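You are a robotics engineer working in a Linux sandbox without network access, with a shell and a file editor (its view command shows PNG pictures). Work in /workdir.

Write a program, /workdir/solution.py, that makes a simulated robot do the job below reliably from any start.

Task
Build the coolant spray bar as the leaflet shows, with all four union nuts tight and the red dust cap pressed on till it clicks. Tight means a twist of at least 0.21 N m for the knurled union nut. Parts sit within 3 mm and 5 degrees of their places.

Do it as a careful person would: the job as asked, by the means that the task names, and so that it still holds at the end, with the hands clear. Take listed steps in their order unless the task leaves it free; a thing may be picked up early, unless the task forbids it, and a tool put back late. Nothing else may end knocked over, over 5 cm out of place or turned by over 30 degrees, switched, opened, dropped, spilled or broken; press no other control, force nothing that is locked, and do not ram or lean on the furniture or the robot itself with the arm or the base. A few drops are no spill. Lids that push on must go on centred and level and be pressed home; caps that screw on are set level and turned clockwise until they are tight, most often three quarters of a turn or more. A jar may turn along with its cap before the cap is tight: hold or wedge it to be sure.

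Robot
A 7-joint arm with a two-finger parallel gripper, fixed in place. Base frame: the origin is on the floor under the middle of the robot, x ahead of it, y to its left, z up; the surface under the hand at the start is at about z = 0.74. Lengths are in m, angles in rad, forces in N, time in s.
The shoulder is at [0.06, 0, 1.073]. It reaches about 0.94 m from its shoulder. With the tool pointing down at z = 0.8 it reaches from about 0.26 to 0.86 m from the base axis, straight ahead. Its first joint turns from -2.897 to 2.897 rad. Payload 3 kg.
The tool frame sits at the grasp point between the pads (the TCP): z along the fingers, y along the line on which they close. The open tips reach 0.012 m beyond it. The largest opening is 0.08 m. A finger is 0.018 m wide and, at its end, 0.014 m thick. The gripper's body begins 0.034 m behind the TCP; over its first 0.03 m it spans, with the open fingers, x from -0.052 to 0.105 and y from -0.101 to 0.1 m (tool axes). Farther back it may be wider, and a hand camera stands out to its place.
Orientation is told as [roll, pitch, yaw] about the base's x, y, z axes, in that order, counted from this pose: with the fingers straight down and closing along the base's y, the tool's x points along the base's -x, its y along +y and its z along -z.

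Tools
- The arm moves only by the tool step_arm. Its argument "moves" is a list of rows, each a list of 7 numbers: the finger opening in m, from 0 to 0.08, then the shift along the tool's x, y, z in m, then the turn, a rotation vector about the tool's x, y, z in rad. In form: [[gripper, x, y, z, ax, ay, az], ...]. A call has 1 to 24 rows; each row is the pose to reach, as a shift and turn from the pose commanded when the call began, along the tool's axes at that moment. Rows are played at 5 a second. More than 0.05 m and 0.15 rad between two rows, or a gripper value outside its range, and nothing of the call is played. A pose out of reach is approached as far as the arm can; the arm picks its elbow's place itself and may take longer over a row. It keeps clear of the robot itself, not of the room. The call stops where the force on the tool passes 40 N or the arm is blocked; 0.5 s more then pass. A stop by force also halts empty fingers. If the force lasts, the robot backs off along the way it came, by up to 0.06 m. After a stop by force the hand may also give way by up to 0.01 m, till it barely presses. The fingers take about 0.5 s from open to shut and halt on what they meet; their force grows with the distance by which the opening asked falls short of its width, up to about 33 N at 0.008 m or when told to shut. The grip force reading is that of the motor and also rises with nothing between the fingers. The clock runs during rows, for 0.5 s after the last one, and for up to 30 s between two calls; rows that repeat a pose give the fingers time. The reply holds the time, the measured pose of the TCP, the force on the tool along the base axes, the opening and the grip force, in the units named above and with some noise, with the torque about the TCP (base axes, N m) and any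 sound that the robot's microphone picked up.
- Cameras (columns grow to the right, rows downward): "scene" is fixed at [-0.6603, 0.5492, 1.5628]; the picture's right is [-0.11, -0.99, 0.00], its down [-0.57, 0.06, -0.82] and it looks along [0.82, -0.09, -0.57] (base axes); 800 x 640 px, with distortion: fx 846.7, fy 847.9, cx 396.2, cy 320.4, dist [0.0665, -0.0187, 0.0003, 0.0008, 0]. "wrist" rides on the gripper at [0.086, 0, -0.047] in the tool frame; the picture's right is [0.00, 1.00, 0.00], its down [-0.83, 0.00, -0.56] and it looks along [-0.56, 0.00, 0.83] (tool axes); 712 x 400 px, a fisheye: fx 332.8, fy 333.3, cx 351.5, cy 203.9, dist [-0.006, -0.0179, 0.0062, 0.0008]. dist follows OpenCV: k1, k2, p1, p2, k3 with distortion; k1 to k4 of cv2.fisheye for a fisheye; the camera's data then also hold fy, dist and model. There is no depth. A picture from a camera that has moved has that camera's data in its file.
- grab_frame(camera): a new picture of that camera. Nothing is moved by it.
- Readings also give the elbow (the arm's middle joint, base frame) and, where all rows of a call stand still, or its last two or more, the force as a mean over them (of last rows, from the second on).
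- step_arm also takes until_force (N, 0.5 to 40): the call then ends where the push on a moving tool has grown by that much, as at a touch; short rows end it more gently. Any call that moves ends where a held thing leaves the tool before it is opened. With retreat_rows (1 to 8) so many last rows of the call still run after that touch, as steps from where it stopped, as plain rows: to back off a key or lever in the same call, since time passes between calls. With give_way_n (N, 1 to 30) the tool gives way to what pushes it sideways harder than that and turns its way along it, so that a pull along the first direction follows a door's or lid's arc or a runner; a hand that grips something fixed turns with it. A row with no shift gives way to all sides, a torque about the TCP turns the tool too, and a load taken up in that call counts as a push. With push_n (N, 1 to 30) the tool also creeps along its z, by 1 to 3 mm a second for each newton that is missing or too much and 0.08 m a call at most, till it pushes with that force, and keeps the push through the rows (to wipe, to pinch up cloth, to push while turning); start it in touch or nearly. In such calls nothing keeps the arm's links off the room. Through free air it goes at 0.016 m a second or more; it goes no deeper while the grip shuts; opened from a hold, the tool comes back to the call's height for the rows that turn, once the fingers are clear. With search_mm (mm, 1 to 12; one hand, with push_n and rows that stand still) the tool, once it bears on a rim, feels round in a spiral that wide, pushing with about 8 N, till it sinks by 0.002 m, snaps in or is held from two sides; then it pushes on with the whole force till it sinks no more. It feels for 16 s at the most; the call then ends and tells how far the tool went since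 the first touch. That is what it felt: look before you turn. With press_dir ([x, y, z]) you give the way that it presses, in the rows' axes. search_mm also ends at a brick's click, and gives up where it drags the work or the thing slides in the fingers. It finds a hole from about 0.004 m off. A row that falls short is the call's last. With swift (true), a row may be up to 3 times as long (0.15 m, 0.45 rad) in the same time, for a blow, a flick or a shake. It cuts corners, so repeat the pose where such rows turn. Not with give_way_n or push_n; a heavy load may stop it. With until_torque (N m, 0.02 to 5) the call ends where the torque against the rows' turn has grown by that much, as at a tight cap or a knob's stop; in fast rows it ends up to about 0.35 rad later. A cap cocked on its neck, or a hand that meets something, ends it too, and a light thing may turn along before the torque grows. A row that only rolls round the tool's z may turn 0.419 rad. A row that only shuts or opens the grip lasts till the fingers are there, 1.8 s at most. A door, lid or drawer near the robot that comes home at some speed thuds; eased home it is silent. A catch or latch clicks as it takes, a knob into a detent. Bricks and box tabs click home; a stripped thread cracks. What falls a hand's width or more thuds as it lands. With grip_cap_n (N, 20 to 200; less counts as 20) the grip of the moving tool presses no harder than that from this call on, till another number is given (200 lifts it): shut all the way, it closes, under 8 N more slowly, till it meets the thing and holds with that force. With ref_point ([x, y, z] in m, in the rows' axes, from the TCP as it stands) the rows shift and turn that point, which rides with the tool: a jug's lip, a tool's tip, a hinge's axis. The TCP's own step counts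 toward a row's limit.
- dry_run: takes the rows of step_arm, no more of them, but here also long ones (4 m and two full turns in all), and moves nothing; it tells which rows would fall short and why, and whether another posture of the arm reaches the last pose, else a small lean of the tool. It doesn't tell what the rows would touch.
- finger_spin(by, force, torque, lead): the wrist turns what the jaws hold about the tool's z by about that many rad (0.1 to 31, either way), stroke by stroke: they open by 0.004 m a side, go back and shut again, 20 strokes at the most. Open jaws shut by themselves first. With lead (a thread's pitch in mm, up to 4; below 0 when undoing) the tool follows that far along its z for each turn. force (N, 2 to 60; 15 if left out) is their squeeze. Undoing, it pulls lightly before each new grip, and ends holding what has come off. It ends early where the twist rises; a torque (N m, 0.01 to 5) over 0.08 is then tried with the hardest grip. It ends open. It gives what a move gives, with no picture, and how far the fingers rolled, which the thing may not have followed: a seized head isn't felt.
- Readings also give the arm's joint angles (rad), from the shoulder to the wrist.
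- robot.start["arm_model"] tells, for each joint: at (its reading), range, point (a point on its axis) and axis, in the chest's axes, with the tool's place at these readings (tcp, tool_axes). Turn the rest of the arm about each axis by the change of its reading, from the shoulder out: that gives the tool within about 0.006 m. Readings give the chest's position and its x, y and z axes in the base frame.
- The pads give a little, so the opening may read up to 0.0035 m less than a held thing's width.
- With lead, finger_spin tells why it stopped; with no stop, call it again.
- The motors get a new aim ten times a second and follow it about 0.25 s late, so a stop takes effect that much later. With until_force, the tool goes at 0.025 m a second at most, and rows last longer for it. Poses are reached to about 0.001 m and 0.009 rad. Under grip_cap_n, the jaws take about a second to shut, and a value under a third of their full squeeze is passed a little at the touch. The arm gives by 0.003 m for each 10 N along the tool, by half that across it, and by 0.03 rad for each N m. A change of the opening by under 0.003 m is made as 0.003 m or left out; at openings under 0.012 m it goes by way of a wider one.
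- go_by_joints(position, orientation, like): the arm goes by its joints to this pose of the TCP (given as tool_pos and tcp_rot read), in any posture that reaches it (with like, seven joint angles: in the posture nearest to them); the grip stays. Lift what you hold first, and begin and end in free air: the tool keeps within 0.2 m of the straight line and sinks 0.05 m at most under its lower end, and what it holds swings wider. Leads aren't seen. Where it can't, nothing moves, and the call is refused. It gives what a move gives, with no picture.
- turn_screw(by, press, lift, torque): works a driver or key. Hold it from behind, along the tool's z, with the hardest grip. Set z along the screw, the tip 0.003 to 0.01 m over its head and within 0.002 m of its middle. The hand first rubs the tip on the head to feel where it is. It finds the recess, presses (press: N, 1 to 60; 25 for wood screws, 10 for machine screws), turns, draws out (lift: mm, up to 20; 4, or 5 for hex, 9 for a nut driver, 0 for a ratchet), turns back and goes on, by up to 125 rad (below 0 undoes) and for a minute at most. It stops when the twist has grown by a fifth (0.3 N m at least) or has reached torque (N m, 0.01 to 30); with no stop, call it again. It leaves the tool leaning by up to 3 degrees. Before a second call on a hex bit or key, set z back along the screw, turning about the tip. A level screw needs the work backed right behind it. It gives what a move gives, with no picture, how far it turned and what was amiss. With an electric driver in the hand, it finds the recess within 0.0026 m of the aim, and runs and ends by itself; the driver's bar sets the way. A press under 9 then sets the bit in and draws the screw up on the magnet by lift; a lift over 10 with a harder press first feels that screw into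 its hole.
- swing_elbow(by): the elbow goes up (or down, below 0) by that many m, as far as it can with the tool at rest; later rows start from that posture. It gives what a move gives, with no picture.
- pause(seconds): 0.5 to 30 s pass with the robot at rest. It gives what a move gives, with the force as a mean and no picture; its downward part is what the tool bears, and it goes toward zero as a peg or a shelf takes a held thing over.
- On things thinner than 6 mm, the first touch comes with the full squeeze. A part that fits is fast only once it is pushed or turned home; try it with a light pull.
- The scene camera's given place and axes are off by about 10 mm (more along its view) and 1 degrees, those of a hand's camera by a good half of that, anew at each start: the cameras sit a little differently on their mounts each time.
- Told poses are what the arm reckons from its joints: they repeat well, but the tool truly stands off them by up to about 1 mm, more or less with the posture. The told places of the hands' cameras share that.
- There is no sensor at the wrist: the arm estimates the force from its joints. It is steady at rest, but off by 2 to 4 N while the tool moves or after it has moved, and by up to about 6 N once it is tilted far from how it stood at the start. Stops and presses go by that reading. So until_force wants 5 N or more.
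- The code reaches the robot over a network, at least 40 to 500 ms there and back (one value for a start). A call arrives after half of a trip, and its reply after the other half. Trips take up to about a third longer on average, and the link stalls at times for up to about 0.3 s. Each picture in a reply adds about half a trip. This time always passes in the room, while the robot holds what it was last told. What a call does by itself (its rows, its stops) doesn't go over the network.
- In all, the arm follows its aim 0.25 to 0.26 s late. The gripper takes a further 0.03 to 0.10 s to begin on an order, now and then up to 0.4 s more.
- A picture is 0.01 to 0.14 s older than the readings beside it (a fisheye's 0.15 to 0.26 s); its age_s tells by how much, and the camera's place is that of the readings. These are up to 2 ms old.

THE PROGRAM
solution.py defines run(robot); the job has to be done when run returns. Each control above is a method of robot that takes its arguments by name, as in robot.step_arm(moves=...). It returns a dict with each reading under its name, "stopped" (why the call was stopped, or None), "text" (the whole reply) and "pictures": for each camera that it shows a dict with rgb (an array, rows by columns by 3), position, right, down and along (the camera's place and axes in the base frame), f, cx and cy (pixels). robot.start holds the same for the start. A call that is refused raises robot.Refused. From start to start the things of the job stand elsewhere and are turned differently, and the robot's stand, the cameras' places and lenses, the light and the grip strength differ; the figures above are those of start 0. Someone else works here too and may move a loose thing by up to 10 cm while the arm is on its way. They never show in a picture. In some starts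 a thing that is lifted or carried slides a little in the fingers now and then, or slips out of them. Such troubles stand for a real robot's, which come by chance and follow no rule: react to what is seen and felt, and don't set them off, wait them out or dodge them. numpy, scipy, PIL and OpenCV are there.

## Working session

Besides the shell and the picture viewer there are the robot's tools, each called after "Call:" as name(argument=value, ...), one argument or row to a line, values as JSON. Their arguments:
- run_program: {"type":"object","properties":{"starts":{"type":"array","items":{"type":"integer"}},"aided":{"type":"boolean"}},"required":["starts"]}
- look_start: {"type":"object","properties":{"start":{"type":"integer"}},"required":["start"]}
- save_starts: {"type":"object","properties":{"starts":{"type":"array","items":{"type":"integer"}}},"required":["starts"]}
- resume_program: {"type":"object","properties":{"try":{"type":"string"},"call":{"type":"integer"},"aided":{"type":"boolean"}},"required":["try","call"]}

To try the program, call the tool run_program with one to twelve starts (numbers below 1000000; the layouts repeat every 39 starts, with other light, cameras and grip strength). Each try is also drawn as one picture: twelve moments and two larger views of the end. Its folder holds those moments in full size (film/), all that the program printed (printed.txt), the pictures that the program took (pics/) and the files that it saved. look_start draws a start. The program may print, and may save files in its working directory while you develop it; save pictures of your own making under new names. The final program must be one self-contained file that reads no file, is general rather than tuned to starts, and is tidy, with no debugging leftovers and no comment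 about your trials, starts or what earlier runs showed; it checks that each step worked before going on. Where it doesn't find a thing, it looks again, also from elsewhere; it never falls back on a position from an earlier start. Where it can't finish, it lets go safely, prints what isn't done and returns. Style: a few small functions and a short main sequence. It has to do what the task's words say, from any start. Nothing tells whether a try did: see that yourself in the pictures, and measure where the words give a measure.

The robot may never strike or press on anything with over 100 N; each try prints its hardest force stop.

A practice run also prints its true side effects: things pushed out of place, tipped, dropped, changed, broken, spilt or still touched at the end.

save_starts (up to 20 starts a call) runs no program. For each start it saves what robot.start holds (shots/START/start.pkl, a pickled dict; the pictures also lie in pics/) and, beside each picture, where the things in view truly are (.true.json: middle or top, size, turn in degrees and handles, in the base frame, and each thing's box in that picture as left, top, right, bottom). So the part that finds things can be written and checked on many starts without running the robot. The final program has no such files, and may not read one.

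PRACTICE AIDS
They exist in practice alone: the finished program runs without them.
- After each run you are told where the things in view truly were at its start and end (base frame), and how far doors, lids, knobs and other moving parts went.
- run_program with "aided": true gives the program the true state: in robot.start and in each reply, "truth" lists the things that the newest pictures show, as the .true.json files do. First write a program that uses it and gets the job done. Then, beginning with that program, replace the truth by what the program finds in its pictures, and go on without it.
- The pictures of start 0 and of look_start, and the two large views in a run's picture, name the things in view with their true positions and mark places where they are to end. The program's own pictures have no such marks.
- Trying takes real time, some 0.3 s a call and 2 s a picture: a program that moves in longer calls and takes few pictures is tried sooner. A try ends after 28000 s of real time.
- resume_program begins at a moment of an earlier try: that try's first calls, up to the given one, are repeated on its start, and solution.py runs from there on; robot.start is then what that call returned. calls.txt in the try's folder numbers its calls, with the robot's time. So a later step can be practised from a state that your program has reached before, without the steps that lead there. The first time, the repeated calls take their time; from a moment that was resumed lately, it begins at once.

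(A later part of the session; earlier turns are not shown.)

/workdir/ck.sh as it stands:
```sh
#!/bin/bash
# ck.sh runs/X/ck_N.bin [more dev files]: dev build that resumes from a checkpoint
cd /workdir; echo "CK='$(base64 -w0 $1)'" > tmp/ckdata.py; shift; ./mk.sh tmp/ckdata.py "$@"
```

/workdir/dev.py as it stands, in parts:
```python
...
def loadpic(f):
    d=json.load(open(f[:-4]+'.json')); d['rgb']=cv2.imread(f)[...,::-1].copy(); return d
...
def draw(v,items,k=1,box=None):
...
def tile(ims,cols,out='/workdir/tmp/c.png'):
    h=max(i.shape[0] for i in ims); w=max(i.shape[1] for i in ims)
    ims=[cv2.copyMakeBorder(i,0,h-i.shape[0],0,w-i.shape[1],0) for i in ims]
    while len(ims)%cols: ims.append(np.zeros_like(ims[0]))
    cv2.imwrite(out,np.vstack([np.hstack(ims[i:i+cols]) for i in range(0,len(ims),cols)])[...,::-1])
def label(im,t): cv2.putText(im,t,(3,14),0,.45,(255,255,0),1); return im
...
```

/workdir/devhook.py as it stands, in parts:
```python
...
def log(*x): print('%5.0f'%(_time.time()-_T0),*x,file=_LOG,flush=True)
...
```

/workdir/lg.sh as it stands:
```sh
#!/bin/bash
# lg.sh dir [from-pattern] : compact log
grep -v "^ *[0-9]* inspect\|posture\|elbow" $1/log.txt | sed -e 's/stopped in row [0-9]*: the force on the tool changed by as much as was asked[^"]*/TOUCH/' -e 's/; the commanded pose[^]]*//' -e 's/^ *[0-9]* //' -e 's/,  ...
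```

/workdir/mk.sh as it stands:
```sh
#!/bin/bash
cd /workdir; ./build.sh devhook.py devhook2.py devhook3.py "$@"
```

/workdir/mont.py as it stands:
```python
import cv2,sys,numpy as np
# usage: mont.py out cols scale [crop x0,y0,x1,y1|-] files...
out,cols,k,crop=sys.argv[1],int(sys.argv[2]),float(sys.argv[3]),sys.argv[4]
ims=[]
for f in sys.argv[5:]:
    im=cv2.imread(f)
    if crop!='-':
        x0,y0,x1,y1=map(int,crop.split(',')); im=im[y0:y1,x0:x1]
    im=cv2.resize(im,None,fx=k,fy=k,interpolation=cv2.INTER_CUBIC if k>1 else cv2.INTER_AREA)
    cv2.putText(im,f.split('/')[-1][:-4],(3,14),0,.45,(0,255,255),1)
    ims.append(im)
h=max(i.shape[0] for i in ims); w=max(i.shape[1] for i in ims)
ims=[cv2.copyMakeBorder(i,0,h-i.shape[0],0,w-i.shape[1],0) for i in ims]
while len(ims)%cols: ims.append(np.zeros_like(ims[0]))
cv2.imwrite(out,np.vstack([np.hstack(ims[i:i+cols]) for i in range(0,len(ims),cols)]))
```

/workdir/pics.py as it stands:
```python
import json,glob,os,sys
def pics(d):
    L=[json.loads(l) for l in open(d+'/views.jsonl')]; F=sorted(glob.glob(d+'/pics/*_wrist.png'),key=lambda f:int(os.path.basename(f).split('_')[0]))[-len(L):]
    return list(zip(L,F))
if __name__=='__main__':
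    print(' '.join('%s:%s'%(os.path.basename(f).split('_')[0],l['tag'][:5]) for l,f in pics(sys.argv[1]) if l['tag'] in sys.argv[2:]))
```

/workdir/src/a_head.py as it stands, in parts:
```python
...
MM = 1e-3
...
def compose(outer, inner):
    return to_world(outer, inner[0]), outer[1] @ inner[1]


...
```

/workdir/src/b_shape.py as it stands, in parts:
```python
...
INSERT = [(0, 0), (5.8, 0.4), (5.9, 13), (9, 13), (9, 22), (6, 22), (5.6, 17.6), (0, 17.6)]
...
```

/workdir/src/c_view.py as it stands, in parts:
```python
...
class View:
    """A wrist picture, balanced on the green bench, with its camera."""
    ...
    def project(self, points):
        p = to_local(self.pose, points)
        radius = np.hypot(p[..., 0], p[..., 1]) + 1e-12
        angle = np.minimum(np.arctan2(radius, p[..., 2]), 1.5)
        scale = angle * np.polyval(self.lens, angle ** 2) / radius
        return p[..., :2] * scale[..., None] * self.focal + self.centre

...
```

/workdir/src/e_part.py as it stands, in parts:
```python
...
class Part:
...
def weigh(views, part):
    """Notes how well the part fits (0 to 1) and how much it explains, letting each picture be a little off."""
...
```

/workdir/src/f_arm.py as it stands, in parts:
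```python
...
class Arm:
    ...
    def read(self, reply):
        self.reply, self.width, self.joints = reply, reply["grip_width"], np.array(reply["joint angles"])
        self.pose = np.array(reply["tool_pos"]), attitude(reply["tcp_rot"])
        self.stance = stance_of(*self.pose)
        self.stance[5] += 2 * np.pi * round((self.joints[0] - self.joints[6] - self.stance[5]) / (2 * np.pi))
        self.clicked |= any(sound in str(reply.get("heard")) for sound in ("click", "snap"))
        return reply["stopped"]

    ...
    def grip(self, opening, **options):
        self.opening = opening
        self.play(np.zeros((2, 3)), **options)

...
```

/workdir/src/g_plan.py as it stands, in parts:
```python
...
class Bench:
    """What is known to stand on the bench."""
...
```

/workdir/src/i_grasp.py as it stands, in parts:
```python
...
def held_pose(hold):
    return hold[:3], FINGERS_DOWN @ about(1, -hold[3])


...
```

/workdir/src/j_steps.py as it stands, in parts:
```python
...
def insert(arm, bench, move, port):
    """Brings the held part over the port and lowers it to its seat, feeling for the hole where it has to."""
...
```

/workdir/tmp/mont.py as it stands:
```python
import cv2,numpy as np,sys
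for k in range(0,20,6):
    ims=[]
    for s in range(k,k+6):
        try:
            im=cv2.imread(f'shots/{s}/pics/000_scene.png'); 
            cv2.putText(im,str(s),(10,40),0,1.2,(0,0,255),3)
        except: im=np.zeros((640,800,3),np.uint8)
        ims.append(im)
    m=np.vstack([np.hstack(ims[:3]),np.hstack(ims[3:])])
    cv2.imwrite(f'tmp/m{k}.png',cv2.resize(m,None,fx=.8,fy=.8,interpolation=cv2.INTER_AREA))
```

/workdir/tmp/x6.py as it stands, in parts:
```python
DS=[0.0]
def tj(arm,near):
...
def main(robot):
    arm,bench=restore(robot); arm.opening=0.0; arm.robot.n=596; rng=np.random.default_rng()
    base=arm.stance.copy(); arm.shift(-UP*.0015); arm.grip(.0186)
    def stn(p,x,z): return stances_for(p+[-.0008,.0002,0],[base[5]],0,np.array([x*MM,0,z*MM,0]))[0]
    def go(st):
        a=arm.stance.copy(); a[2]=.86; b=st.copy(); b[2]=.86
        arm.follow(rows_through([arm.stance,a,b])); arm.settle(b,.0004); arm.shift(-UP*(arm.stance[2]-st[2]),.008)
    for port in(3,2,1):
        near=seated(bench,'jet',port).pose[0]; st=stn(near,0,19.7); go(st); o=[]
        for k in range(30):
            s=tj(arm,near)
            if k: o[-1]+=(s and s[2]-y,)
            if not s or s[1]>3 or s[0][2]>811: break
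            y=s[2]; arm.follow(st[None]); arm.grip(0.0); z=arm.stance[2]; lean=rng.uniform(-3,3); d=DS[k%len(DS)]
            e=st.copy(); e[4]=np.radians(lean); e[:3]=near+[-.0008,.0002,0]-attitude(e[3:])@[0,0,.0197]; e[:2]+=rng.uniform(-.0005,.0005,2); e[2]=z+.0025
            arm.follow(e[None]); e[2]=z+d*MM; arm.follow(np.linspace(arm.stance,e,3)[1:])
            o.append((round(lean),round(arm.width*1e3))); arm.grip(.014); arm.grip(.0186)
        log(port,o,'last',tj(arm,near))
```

Call:
resume_program(
  try="runs/023_start13",
  call=596,
  aided=true,
)

```text
start 13: the program ran to its end; ended at 1126 s after 95 calls; force stops 0; side effects: none; picture: runs/035_start13/film.png
truly, at the start (base frame, m): spray bar body middle [0.561, 0.578, 0.766], turned 31.0 degrees; white check valve middle [0.208, 0.69, 0.748], turned -67.0 degrees; steel hose tail middle [0.236, 0.655, 0.761], turned 93.0 degrees; blue strainer middle [0.378, 0.537, 0.751], turned -103.0 degrees; brass spray jet middle [0.458, 0.587, 0.747], turned -116.0 degrees; blue strainer middle [0.265, 0.746, 0.756], turned 88.0 degrees; brass spray jet middle [0.449, 0.675, 0.767], turned -84.0 degrees; blue strainer middle [0.346, 0.564, 0.751], turned -84.0 degrees; brass spray jet middle [0.275, 0.622, 0.747], turned -176.0 degrees; knurled union nut middle [0.688, 0.399, 0.769], turned -22.0 degrees; knurled union nut middle [0.747, 0.342, 0.769], turned 122.0 degrees; knurled union nut middle [0.813, 0.462, 0.769], turned -31.0 degrees; knurled union nut middle [0.803, 0.295, 0.769], turned 23.0 degrees; red dust cap middle [0.853, 0.284, 0.767], turned 152.0 degrees
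truly, at the end (base frame, m): spray bar body middle [0.546, 0.536, 0.766], turned 7.0 degrees; white check valve middle [0.458, 0.525, 0.79], turned 162.0 degrees; steel hose tail middle [0.459, 0.525, 0.819], turned 80.0 degrees; blue strainer middle [0.522, 0.533, 0.79], turned -108.0 degrees; brass spray jet middle [0.603, 0.589, 0.752], turned -21.0 degrees; blue strainer middle [0.633, 0.547, 0.79], turned 75.0 degrees; brass spray jet middle [0.544, 0.686, 0.748], turned 6.0 degrees; blue strainer middle [0.577, 0.54, 0.79], turned -3.0 degrees; brass spray jet middle [0.563, 0.491, 0.748], turned -93.0 degrees; knurled union nut middle [0.688, 0.399, 0.769], turned -22.0 degrees; knurled union nut middle [0.747, 0.342, 0.769], turned 122.0 degrees; knurled union nut middle [0.803, 0.295, 0.769], turned 23.0 degrees; black parts board middle [0.361, 0.715, 0.749], turned -45.0 degrees; spray bar leaflet middle [0.781, 0.707, 0.873], turned -45.0 degrees; black parts board middle [0.788, 0.317, 0.749], turned -68.0 degrees
```

```bash
cd /workdir; cat runs/035_start13/log.txt | sed -e 's/, /,/g' -e 's/\.0\b//g' -e "s/,'>',/>/g" | cut -c7-750 | head -70
```

```text
3 [(2,11,[])] last []
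2 [(2,11,-9),(2,11,0),(1,11,0),(1,11,0),(0,11,1),(0,11,-2),(2,11,-11),(-1,11,-7),(3,16,21)] last ([576,541,811],8,-70)
1 [] last []
end 1125.7
```

```bash
cd /workdir; python3 mont.py tmp/c.png 5 1.3 230,170,470,400 runs/035_start13/pics/*_wrist.png
```

```text
(no output)
```

View /workdir/tmp/c.png

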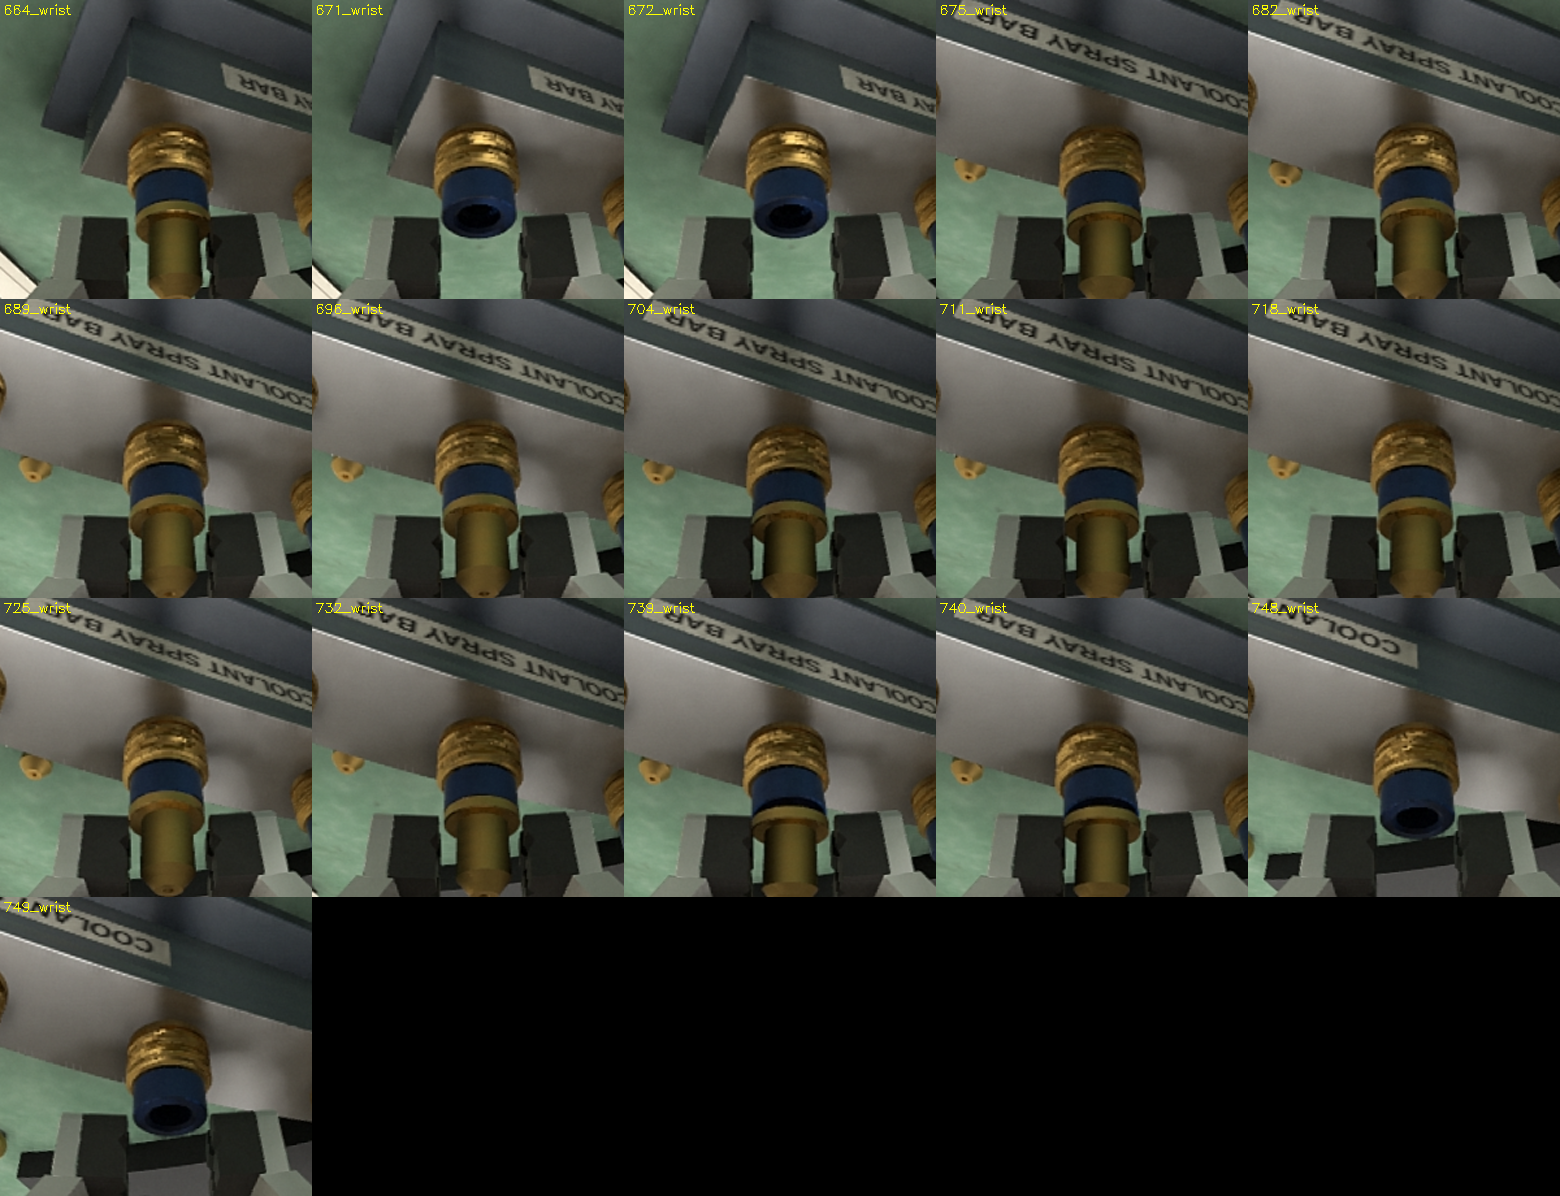

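```bash
cd /workdir
python3 - <<'E'
s=open('tmp/x6.py').read()
s=s.replace("19.7","23").replace(".0197",".023").replace("arm.grip(.014); ","").replace("rng.uniform(-3,3)","0").replace("o.append((round(lean),round(arm.width*1e3)))","o.append((float(round((arm.stance[2]-z)*1e3,1)),))").replace("DS=[0.0]","DS=[-0.3]")
open('tmp/x6.py','w').write(s)
E
tail -8 tmp/x6.py; ./ck.sh runs/023_start13/ck_552.bin tmp/x6.py
```

```text
            s=tj(arm,near)
            if k: o[-1]+=(s and s[2]-y,)
            if not s or s[1]>3 or s[0][2]>811: break
            y=s[2]; arm.follow(st[None]); arm.grip(0.0); z=arm.stance[2]; lean=0; d=DS[k%len(DS)]
            e=st.copy(); e[4]=np.radians(lean); e[:3]=near+[-.0008,.0002,0]-attitude(e[3:])@[0,0,.023]; e[:2]+=rng.uniform(-.0005,.0005,2); e[2]=z+.0025
            arm.follow(e[None]); e[2]=z+d*MM; arm.follow(np.linspace(arm.stance,e,3)[1:])
            o.append((float(round((arm.stance[2]-z)*1e3,1)),)); arm.grip(.0186)
        log(port,o,'last',tj(arm,near))
1661 solution.py
```

Call:
resume_program(
  try="runs/023_start13",
  call=596,
  aided=true,
)

```text
start 13: the program ran to its end; ended at 1289 s after 268 calls; force stops 0; side effects: none; picture: runs/036_start13/film.png
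truly, at the start (base frame, m): spray bar body middle [0.561, 0.578, 0.766], turned 31.0 degrees; white check valve middle [0.208, 0.69, 0.748], turned -67.0 degrees; steel hose tail middle [0.236, 0.655, 0.761], turned 93.0 degrees; blue strainer middle [0.378, 0.537, 0.751], turned -103.0 degrees; brass spray jet middle [0.458, 0.587, 0.747], turned -116.0 degrees; blue strainer middle [0.265, 0.746, 0.756], turned 88.0 degrees; brass spray jet middle [0.449, 0.675, 0.767], turned -84.0 degrees; blue strainer middle [0.346, 0.564, 0.751], turned -84.0 degrees; brass spray jet middle [0.275, 0.622, 0.747], turned -176.0 degrees; knurled union nut middle [0.688, 0.399, 0.769], turned -22.0 degrees; knurled union nut middle [0.747, 0.342, 0.769], turned 122.0 degrees; knurled union nut middle [0.813, 0.462, 0.769], turned -31.0 degrees; knurled union nut middle [0.803, 0.295, 0.769], turned 23.0 degrees; red dust cap middle [0.853, 0.284, 0.767], turned 152.0 degrees
truly, at the end (base frame, m): spray bar body middle [0.546, 0.536, 0.766], turned 7.0 degrees; white check valve middle [0.459, 0.525, 0.79], turned 161.0 degrees; steel hose tail middle [0.459, 0.525, 0.819], turned 80.0 degrees; blue strainer middle [0.522, 0.533, 0.79], turned -100.0 degrees; brass spray jet middle [0.63, 0.553, 0.813], turned -119.0 degrees; blue strainer middle [0.633, 0.547, 0.79], turned 86.0 degrees; brass spray jet middle [0.525, 0.579, 0.748], turned -80.0 degrees; blue strainer middle [0.578, 0.54, 0.79], turned -25.0 degrees; brass spray jet middle [0.577, 0.54, 0.812], turned -125.0 degrees; knurled union nut middle [0.688, 0.399, 0.769], turned -22.0 degrees; knurled union nut middle [0.747, 0.342, 0.769], turned 122.0 degrees; knurled union nut middle [0.803, 0.295, 0.769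], turned 23.0 degrees; black parts board middle [0.361, 0.715, 0.749], turned -45.0 degrees; spray bar leaflet middle [0.781, 0.707, 0.873], turned -45.0 degrees; black parts board middle [0.788, 0.317, 0.749], turned -68.0 degrees
```

```bash
cd /workdir; cat runs/036_start13/log.txt | sed -e 's/, /,/g' -e 's/\.0\b//g' -e "s/,'>',/>/g" | cut -c7-750 | head -70
```

```text
3 [(-0.1,0),(0.1,-4),(-0.2,-1),(-0.2,0),(-0.5,-39),(0.1,-7),(-0.1,-51)] last ([630,554,813],0,-119)
2 [(-0.2,-4),(0.3,0),(0.2,0),(0.5,11),(0.4,0),(0.1,3),(0.1,0),(0.2,2),(-0.4,0),(0,1),(0.2,1),(0.3,-28),(-0.2,1),(-0.1,1),(0.1,-50)] last ([577,540,812],24,-125)
1 [(-0.4,1),(-0.6,1),(0,-10),(0.1,0),(0.3,-4),(-0.1,-1),(0.5,0),(-0.1,0),(-0.2,0),(0.1,-1),(0.1,-2),(0,0),(0.6,0),(0.1,0),(0.3,52),(0.6,0),(0.5,-3),(0.1,0),(0.6,[])] last []
end 1288.2
```

```bash
cd /workdir
W=150 ./lg.sh runs/023_start5 "CK" | grep "PICK\|picked\|inhand\|lower.*TOUCH\| ! \|seated\|felt\|sank" | sed 's/ F\[.*//' | head -70
```

```text
PICK valve [422.4,487.3,748.2] t76 f0.45 -> valve [388.0,536.0,766.2] t76 f0.00 hold [16.4,0.0,9.5] -72 pitch [4. 4.] t 309.7
  picked [16.3,0.0,9.3] t329.0 [0.4258,0.4836,0.7744]
  inhand [15.0,-0.1,9.7] -77.0 f0.50 [386.9,537.3,814.5]  TRUE [388.0,537.0,817.0] t77
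PICK valve [388.0,536.2,766.2] t76 f0.57 -> valve [669.6,459.7,788.8] t0 f0.00 hold [19.2,0.0,22.0] -48 pitch [ 28. -48.] t 359.3
  picked [19.0,0.0,21.8] t377.0 [0.3765,0.5484,0.7936]
  inhand [18.2,-0.1,21.9] -35.3 f0.65 [669.3,458.3,815.9]  TRUE [670.0,461.0,816.0] t0
  inhand [19.2,-0.1,22.1] -48.1 f0.44 [669.1,461.9,807.8]  TRUE [669.0,463.0,809.0] t13
  inhand [16.1,-0.1,23.2] -35.7 f0.64 [669.4,460.3,810.4]  TRUE [670.0,460.0,810.0] t0
  lower 0.8067 left 12.6 t406.6 [0.6693,0.4598,0.8193]
  > t412.0 [0.6694,0.4614,0.8143]
  lower 0.8067 left 7.5 t413.4 [0.6694,0.4614,0.8142]
  ! insert Trouble('the valve does not go in')
  inhand [17.1,-0.0,24.9] -50.0 f0.42 [593.9,351.8,816.0]  TRUE [593.0,350.0,819.0] t49
PICK valve [596.4,351.9,748.2] t76 f0.52 -> valve [548.0,296.0,748.2] t76 f0.00 hold [16.6,0.0,7.8] -76 pitch [0. 0.] t 441.2
  picked [16.8,0.0,7.6] t462.4 [0.5986,0.3569,0.7728]
  inhand [16.3,0.0,7.0] -80.5 f0.58 [548.1,296.4,815.6]  TRUE [548.0,297.0,817.0] t76
PICK valve [549.7,296.0,748.2] t76 f0.55 -> valve [669.6,459.7,788.8] t0 f0.00 hold [19.2,0.0,22.0] -48 pitch [ 28. -48.] t 489.2
  picked [19.1,-0.0,22.5] t508.6 [0.5463,0.3123,0.7757]
  inhand [17.4,-0.2,24.3] -45.2 f0.49 [670.2,462.2,816.5]  TRUE [670.0,462.0,817.0] t0
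  inhand [19.0,-0.3,21.9] -36.2 f0.55 [668.6,455.6,809.4]  TRUE [669.0,459.0,810.0] t3
  inhand [18.2,-0.2,23.7] -44.9 f0.51 [670.4,463.0,808.0]  TRUE [670.0,464.0,809.0] t12
  lower 0.8084 left 9.5 t533.8 [0.6684,0.4569,0.8179]
  seated valve  [0.2,-0.2,-0.5] f0.48  TRUE [669.0,458.0,790.0] t0
PICK strainer [216.8,625.6,751.0] t0 f0.55 -> strainer [605.7,456.3,788.8] t0 f0.00 hold [-8.8,0.0,26.5] 8 pitch [8. 8.] t 556.8
  picked [-9.2,-0.0,26.9] t574.2 [0.2129,0.622,0.7874]
  inhand [-14.7,0.1,31.2] 7.3 f0.55 [606.8,460.6,811.4]  TRUE [606.0,457.0,816.0] t2
  inhand [-14.3,0.0,31.0] 7.1 f0.56 [605.0,454.9,808.9]  TRUE [604.0,451.0,814.0] t1
  lower 0.8109 left 8.7 t590.7 [0.6024,0.4447,0.8196]
  > t596.5 [0.6036,0.4487,0.8068]
  seated strainer  [-0.2,0.2,-0.5] f0.54  TRUE [605.0,456.0,790.0] t0
PICK strainer [265.6,674.3,756.0] t0 f0.47 -> strainer [549.8,453.3,788.8] t0 f0.00 hold [0.0,0.0,26.0] 0 pitch [0. 0.] t 600.6
  picked [-0.3,0.0,26.2] t616.6 [0.2654,0.6734,0.7913]
  inhand [-3.7,0.0,29.4] -1.2 f0.62 [551.3,457.8,811.4]  TRUE [551.0,456.0,815.0] t0
  inhand [-5.2,0.1,30.2] 0.0 f0.56 [549.2,453.7,808.0]  TRUE [548.0,450.0,812.0] t1
  lower 0.8086 left 9.6 t628.3 [0.5488,0.4474,0.8182]
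  > t633.3 [0.5487,0.4514,0.8052]
  seated strainer  [0.0,-0.1,-0.6] f0.56  TRUE [549.0,453.0,790.0] t0
PICK strainer [340.0,469.2,751.0] t0 f0.47 -> strainer [493.9,450.3,788.8] t0 f0.00 hold [0.0,0.0,26.0] 0 pitch [0. 0.] t 637.2
  picked [-0.8,-0.0,26.6] t653.8 [0.3405,0.4681,0.7866]
  inhand [-4.8,0.0,31.0] -0.8 f0.57 [495.4,455.1,810.9]  TRUE [495.0,452.0,814.0] t0
  inhand [-6.7,0.2,32.0] 0.6 f0.53 [493.9,451.8,807.6]  TRUE [493.0,447.0,812.0] t1
  lower 0.8099 left 9.5 t669.8 [0.4926,0.4439,0.8194]
  > t676.1 [0.4928,0.4485,0.8064]
  lower 0.8099 left -3.5 t676.1 [0.4928,0.4485,0.8064]
  seated strainer  [-0.3,0.0,0.2] f0.54  TRUE [493.0,451.0,790.0] t0
PICK tail [493.9,546.0,747.7] t96 f0.36 -> tail [404.0,552.0,765.7] t96 f0.00 hold [24.7,0.0,5.6] -92 pitch [4. 4.] t 680.2
  picked [24.7,-0.0,5.6] t700.2 [0.4953,0.5435,0.7739]
  inhand [24.8,-0.2,5.9] -91.7 f0.38 [404.2,551.3,814.4]  TRUE [403.0,553.0,815.0] t95
PICK tail [404.0,551.5,765.7] t96 f0.41 -> tail [669.6,459.7,817.3] t0 f0.00 hold [13.0,0.0,25.7] -44 pitch [ 52. -44.] t 729.0
  ! pick Trouble('the tail is not where it was')
  seated valve  [0.1,-0.4,-0.2] f0.61  TRUE [669.0,458.0,790.0] t0
PICK tail [404.0,551.9,765.7] t96 f0.45 -> tail [669.6,459.7,817.3] t0 f0.00 hold [13.0,0.0,25.7] -44 pitch [ 52. -44.] t 758.8
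  picked [13.0,-0.0,26.0] t776.2 [0.3995,0.5571,0.7939]
  inhand [11.8,-0.1,27.2] -45.4 f0.47 [671.3,461.0,834.6]  TRUE [671.0,460.0,836.0] t0
  inhand [10.2,-0.1,28.7] -45.7 f0.46 [670.5,460.8,828.4]  TRUE [669.0,458.0,830.0] t1
  inhand [11.8,-0.1,27.1] -45.4 f0.53 [667.3,456.8,829.1]  TRUE [667.0,456.0,830.0] t1
  seated tail  [0.2,0.4,0.4] f0.52  TRUE [669.0,459.0,819.0] t0
PICK jet [267.6,542.3,752.0] t0 f0.58 -> jet [605.7,456.3,807.8] t0 f0.00 hold [0.0,0.0,19.5] 0 pitch [ 0. -0.] t 809.3
  picked [0.4,0.0,18.7] t826.5 [0.2677,0.5418,0.7793]
  inhand [0.6,-0.1,18.9] -0.3 f0.31 [605.4,456.2,826.0]  TRUE [605.0,458.0,826.0] t0
  lower 0.8151 left 1.3 t841.0 [0.606,0.4563,0.8164]
  seated jet NO [0.0,-0.2,-1.4] f0.00  TRUE [559.0,363.0,748.0] t102
  seated jet NO [-0.3,-0.5,0.7] f0.00  TRUE [559.0,363.0,748.0] t102
  seated jet NO [-0.2,0.2,-2.5] f0.00  TRUE [559.0,363.0,748.0] t102
  done is_seated False
  ! place Trouble('the jet is not seated')
  seated jet NO [0.1,-0.0,0.8] f0.00  TRUE [559.0,363.0,748.0] t102
  seated jet NO [0.1,-0.3,-2.0] f0.00  TRUE [559.0,363.0,748.0] t102
  seated jet NO [0.3,-0.0,-2.2] f0.00  TRUE [559.0,363.0,748.0] t102
  done is_seated False
```

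```bash
cd /workdir; for s in 13 5 9 15 2 27; do grep " bar " runs/023_start$s/log.txt | cut -c1-150; done; cat tmp/t15.py | head -30; python3 pics.py runs/023_start5 aim
```

```text
   89 bar [0.5632 0.5772 0.5359] [-3.5 -4.9  3.2  9.7 12.9  2.5]
  466 bar [0.5504 0.5372 0.1717] [-3.7 -4.6  3.1 10.4 13.8  3.8]
  548 bar [0.5481 0.535  0.1212] [-3.5 -4.8  2.8  9.  13.1  3.8]
   94 bar [ 0.5818  0.455  -3.0881] [ -1.3   1.9 -11.5  -2.   -6.4   7. ]
   94 bar [0.6028 0.504  0.6737] [ 2.9 -3.7 11.1 -2.2  7.8  4.6]
  356 bar [0.5723 0.4739 0.2692] [ 2.9 -3.4 10.8 -1.3  7.3  5.6]
   91 bar [ 0.4694  0.3775 -1.4029] [-0.1  1.9  1.2  5.9  3.4 -0.4]
   92 bar [ 0.5728  0.4242 -2.4055] [ 3.1  0.4 -3.1 -7.4 -1.4 -8.6]
   96 bar [ 0.4788  0.3625 -2.9492] [ 0.3  0.9 -2.   4.8 -3.4 -9.1]
import sys; sys.path.insert(0,'/workdir')
from dev import *
import dev
def loadres(d):
    L=[json.loads(l) for l in open(d+'/views.jsonl')]; F=sorted(glob.glob(d+'/pics/*_wrist.png'),key=lambda f:int(os.path.basename(f).split('_')[0]))[-len(L):]
    return [View(loadpic(f),(np.array(l['p']),np.array(l['R'])),l['w'],np.array(l['mount'])) for l,f in zip(L,F) if l['tag']=='aim']
V=loadres('runs/018_start6')[1:]+loadres('runs/017_start6')[-1:]
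ims=[]
for v in V:
    ps=[weigh([v],Part('cap',compose(v.tool,held_pose(np.array([x*MM,y*MM,z*MM,np.radians(l)]))))) for x,y,z,l in [(-.2,0,16.3,0),(-.1,-.7,12.8,50.8)]]
    print([(p.fit,p.evidence) for p in ps])
    ims.append(draw(v,[(p.outline,p.pose,c) for p,c in zip(ps,[(0,255,255),(255,0,255)])],4,(351,350,50)))
tile(ims,3)
246:aim 254:aim 262:aim 325:aim 330:aim 333:aim 359:aim 368:aim 387:aim 390:aim 411:aim 414:aim 483:aim 491:aim 494:aim 517:aim 604:aim 625:aim 633:aim
```

```bash
cd /workdir; cat >> dev.py <<'E'
def viewsof(d,nums):
    import pics as P
    out={}
    for l,f in P.pics(d):
        n=int(os.path.basename(f).split('_')[0])
        if n in nums or l['tag'] in nums:
            v=View(loadpic(f),(np.array(l['p']),np.array(l['R'])),l['w'],np.array(l['mount'])); v.tag=l['tag']; v.truth=l.get('truth'); v.mount=np.array(l['mount']); v.n=n; v.w=l['w']; out[n]=v
    return out
def loadck(f):
    import zlib
    d,a=pickle.loads(zlib.decompress(open(f,'rb').read())); b=Bench(); b.__dict__.update(d)
    mk=lambda p:Part(**{k:v for k,v in p.items() if k in Part.__dataclass_fields__})
    b.loose=[mk(p) for p in d['loose']]; b.stacks=[[mk(p) for p in s] for s in d['stacks']]; b.top=np.float32(b.top); b.clutter=np.float32(b.clutter); b.done=set()
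    return b,a
E
cat > tmp/t16.py <<'E'
import sys; sys.path.insert(0,'/workdir')
from dev import *
V=viewsof('runs/023_start5',[359,387,411,517]); ims=[]
for n,k,hs in[(359,'strainer',[(-9.2,0,26.9,8),(-14.7,.1,31.2,7.3)]),(387,'strainer',[(-.3,0,26.2,0),(-3.7,0,29.4,-1.2)]),(411,'strainer',[(-.8,0,26.6,0),(-4.8,0,31,-.8)]),(517,'jet',[(.4,0,18.7,0)])]:
    v=V[n]; ps=[weigh([v],Part(k,compose(v.tool,held_pose(np.array([x*MM,y*MM,z*MM,np.radians(l)]))))) for x,y,z,l in hs]
    print([(round(p.fit,2),round(p.evidence)) for p in ps],v.focal)
    ims.append(draw(v,[(p.outline,p.pose,c) for p,c in zip(ps,[(0,255,255),(255,0,255)])],6,(*v.project(ps[0].middle),62)))
tile(ims,2)
E
python3 tmp/t16.py
```

```text
[(np.float64(0.42), 15), (np.float64(0.55), 28)] [332.8 333.3]
[(np.float64(0.5), 23), (np.float64(0.62), 34)] [332.8 333.3]
[(np.float64(0.43), 17), (np.float64(0.57), 30)] [332.8 333.3]
[(np.float64(0.3), 14)] [332.8 333.3]
```

View /workdir/tmp/c.png

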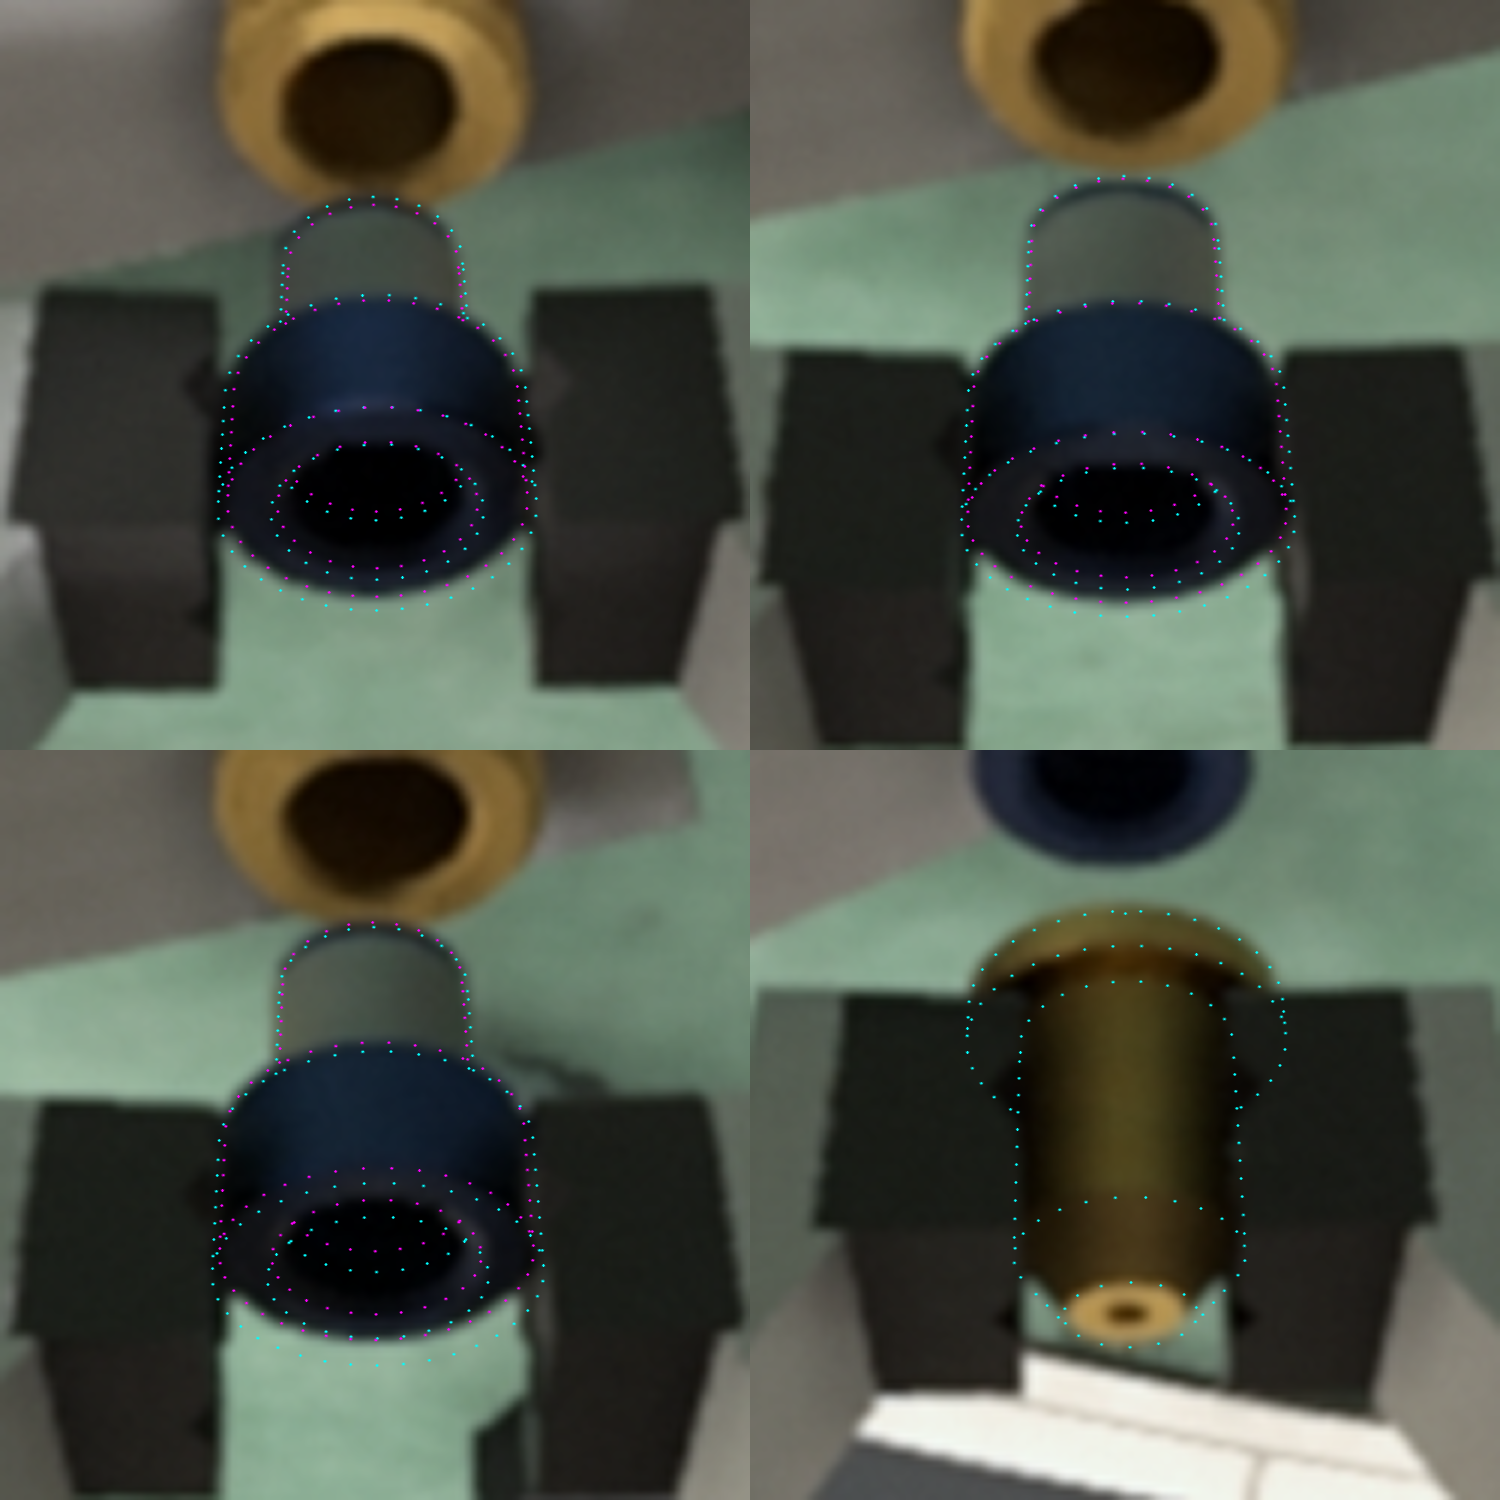

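```bash
cd /workdir
cat > tmp/t16.py <<'E'
import sys,re; sys.path.insert(0,'/workdir')
from dev import *
def holds(d):
    out=[]; cur=None
    for l in open(d+'/log.txt'):
        m=re.search(r'PICK (\w+).*hold \[.*\] (-?\d+) pitch',l)
        if m: k,lean=m[1],float(m[2])
        m=re.search(r'picked \[(.*?)\]',l)
        if m: h=np.r_[np.array(eval(m[1]))*MM,np.radians(lean)]
        if ' INSERT' in l: ins=True
        if ' PUT_DOWN' in l: ins=False
        if ('inhand' in l or '! find_in_hand' in l): out.append((k,h,ins,l))
    return out
if __name__=='__main__':
  ims=[]
  for s in(27,15,9,2,13,5):
    d=f'runs/023_start{s}'; H=[h for h in holds(d) if h[2]]; V=list(viewsof(d,['aim']).values()); assert len(H)==len(V),(len(H),len(V))
    n=0
    for (k,h,_,l),v in zip(H,V):
        if k in sys.argv[1:] and abs(h[3])<.01 and n<1:
            p=Part(k,compose(v.tool,held_pose(h))); n+=1
            ims.append(label(draw(v,[(p.outline,p.pose,(0,255,255))],5,(*v.project(p.middle),52)),str(s)))
  tile(ims,3)
E
python3 tmp/t16.py strainer
```

```text
(no output)
```

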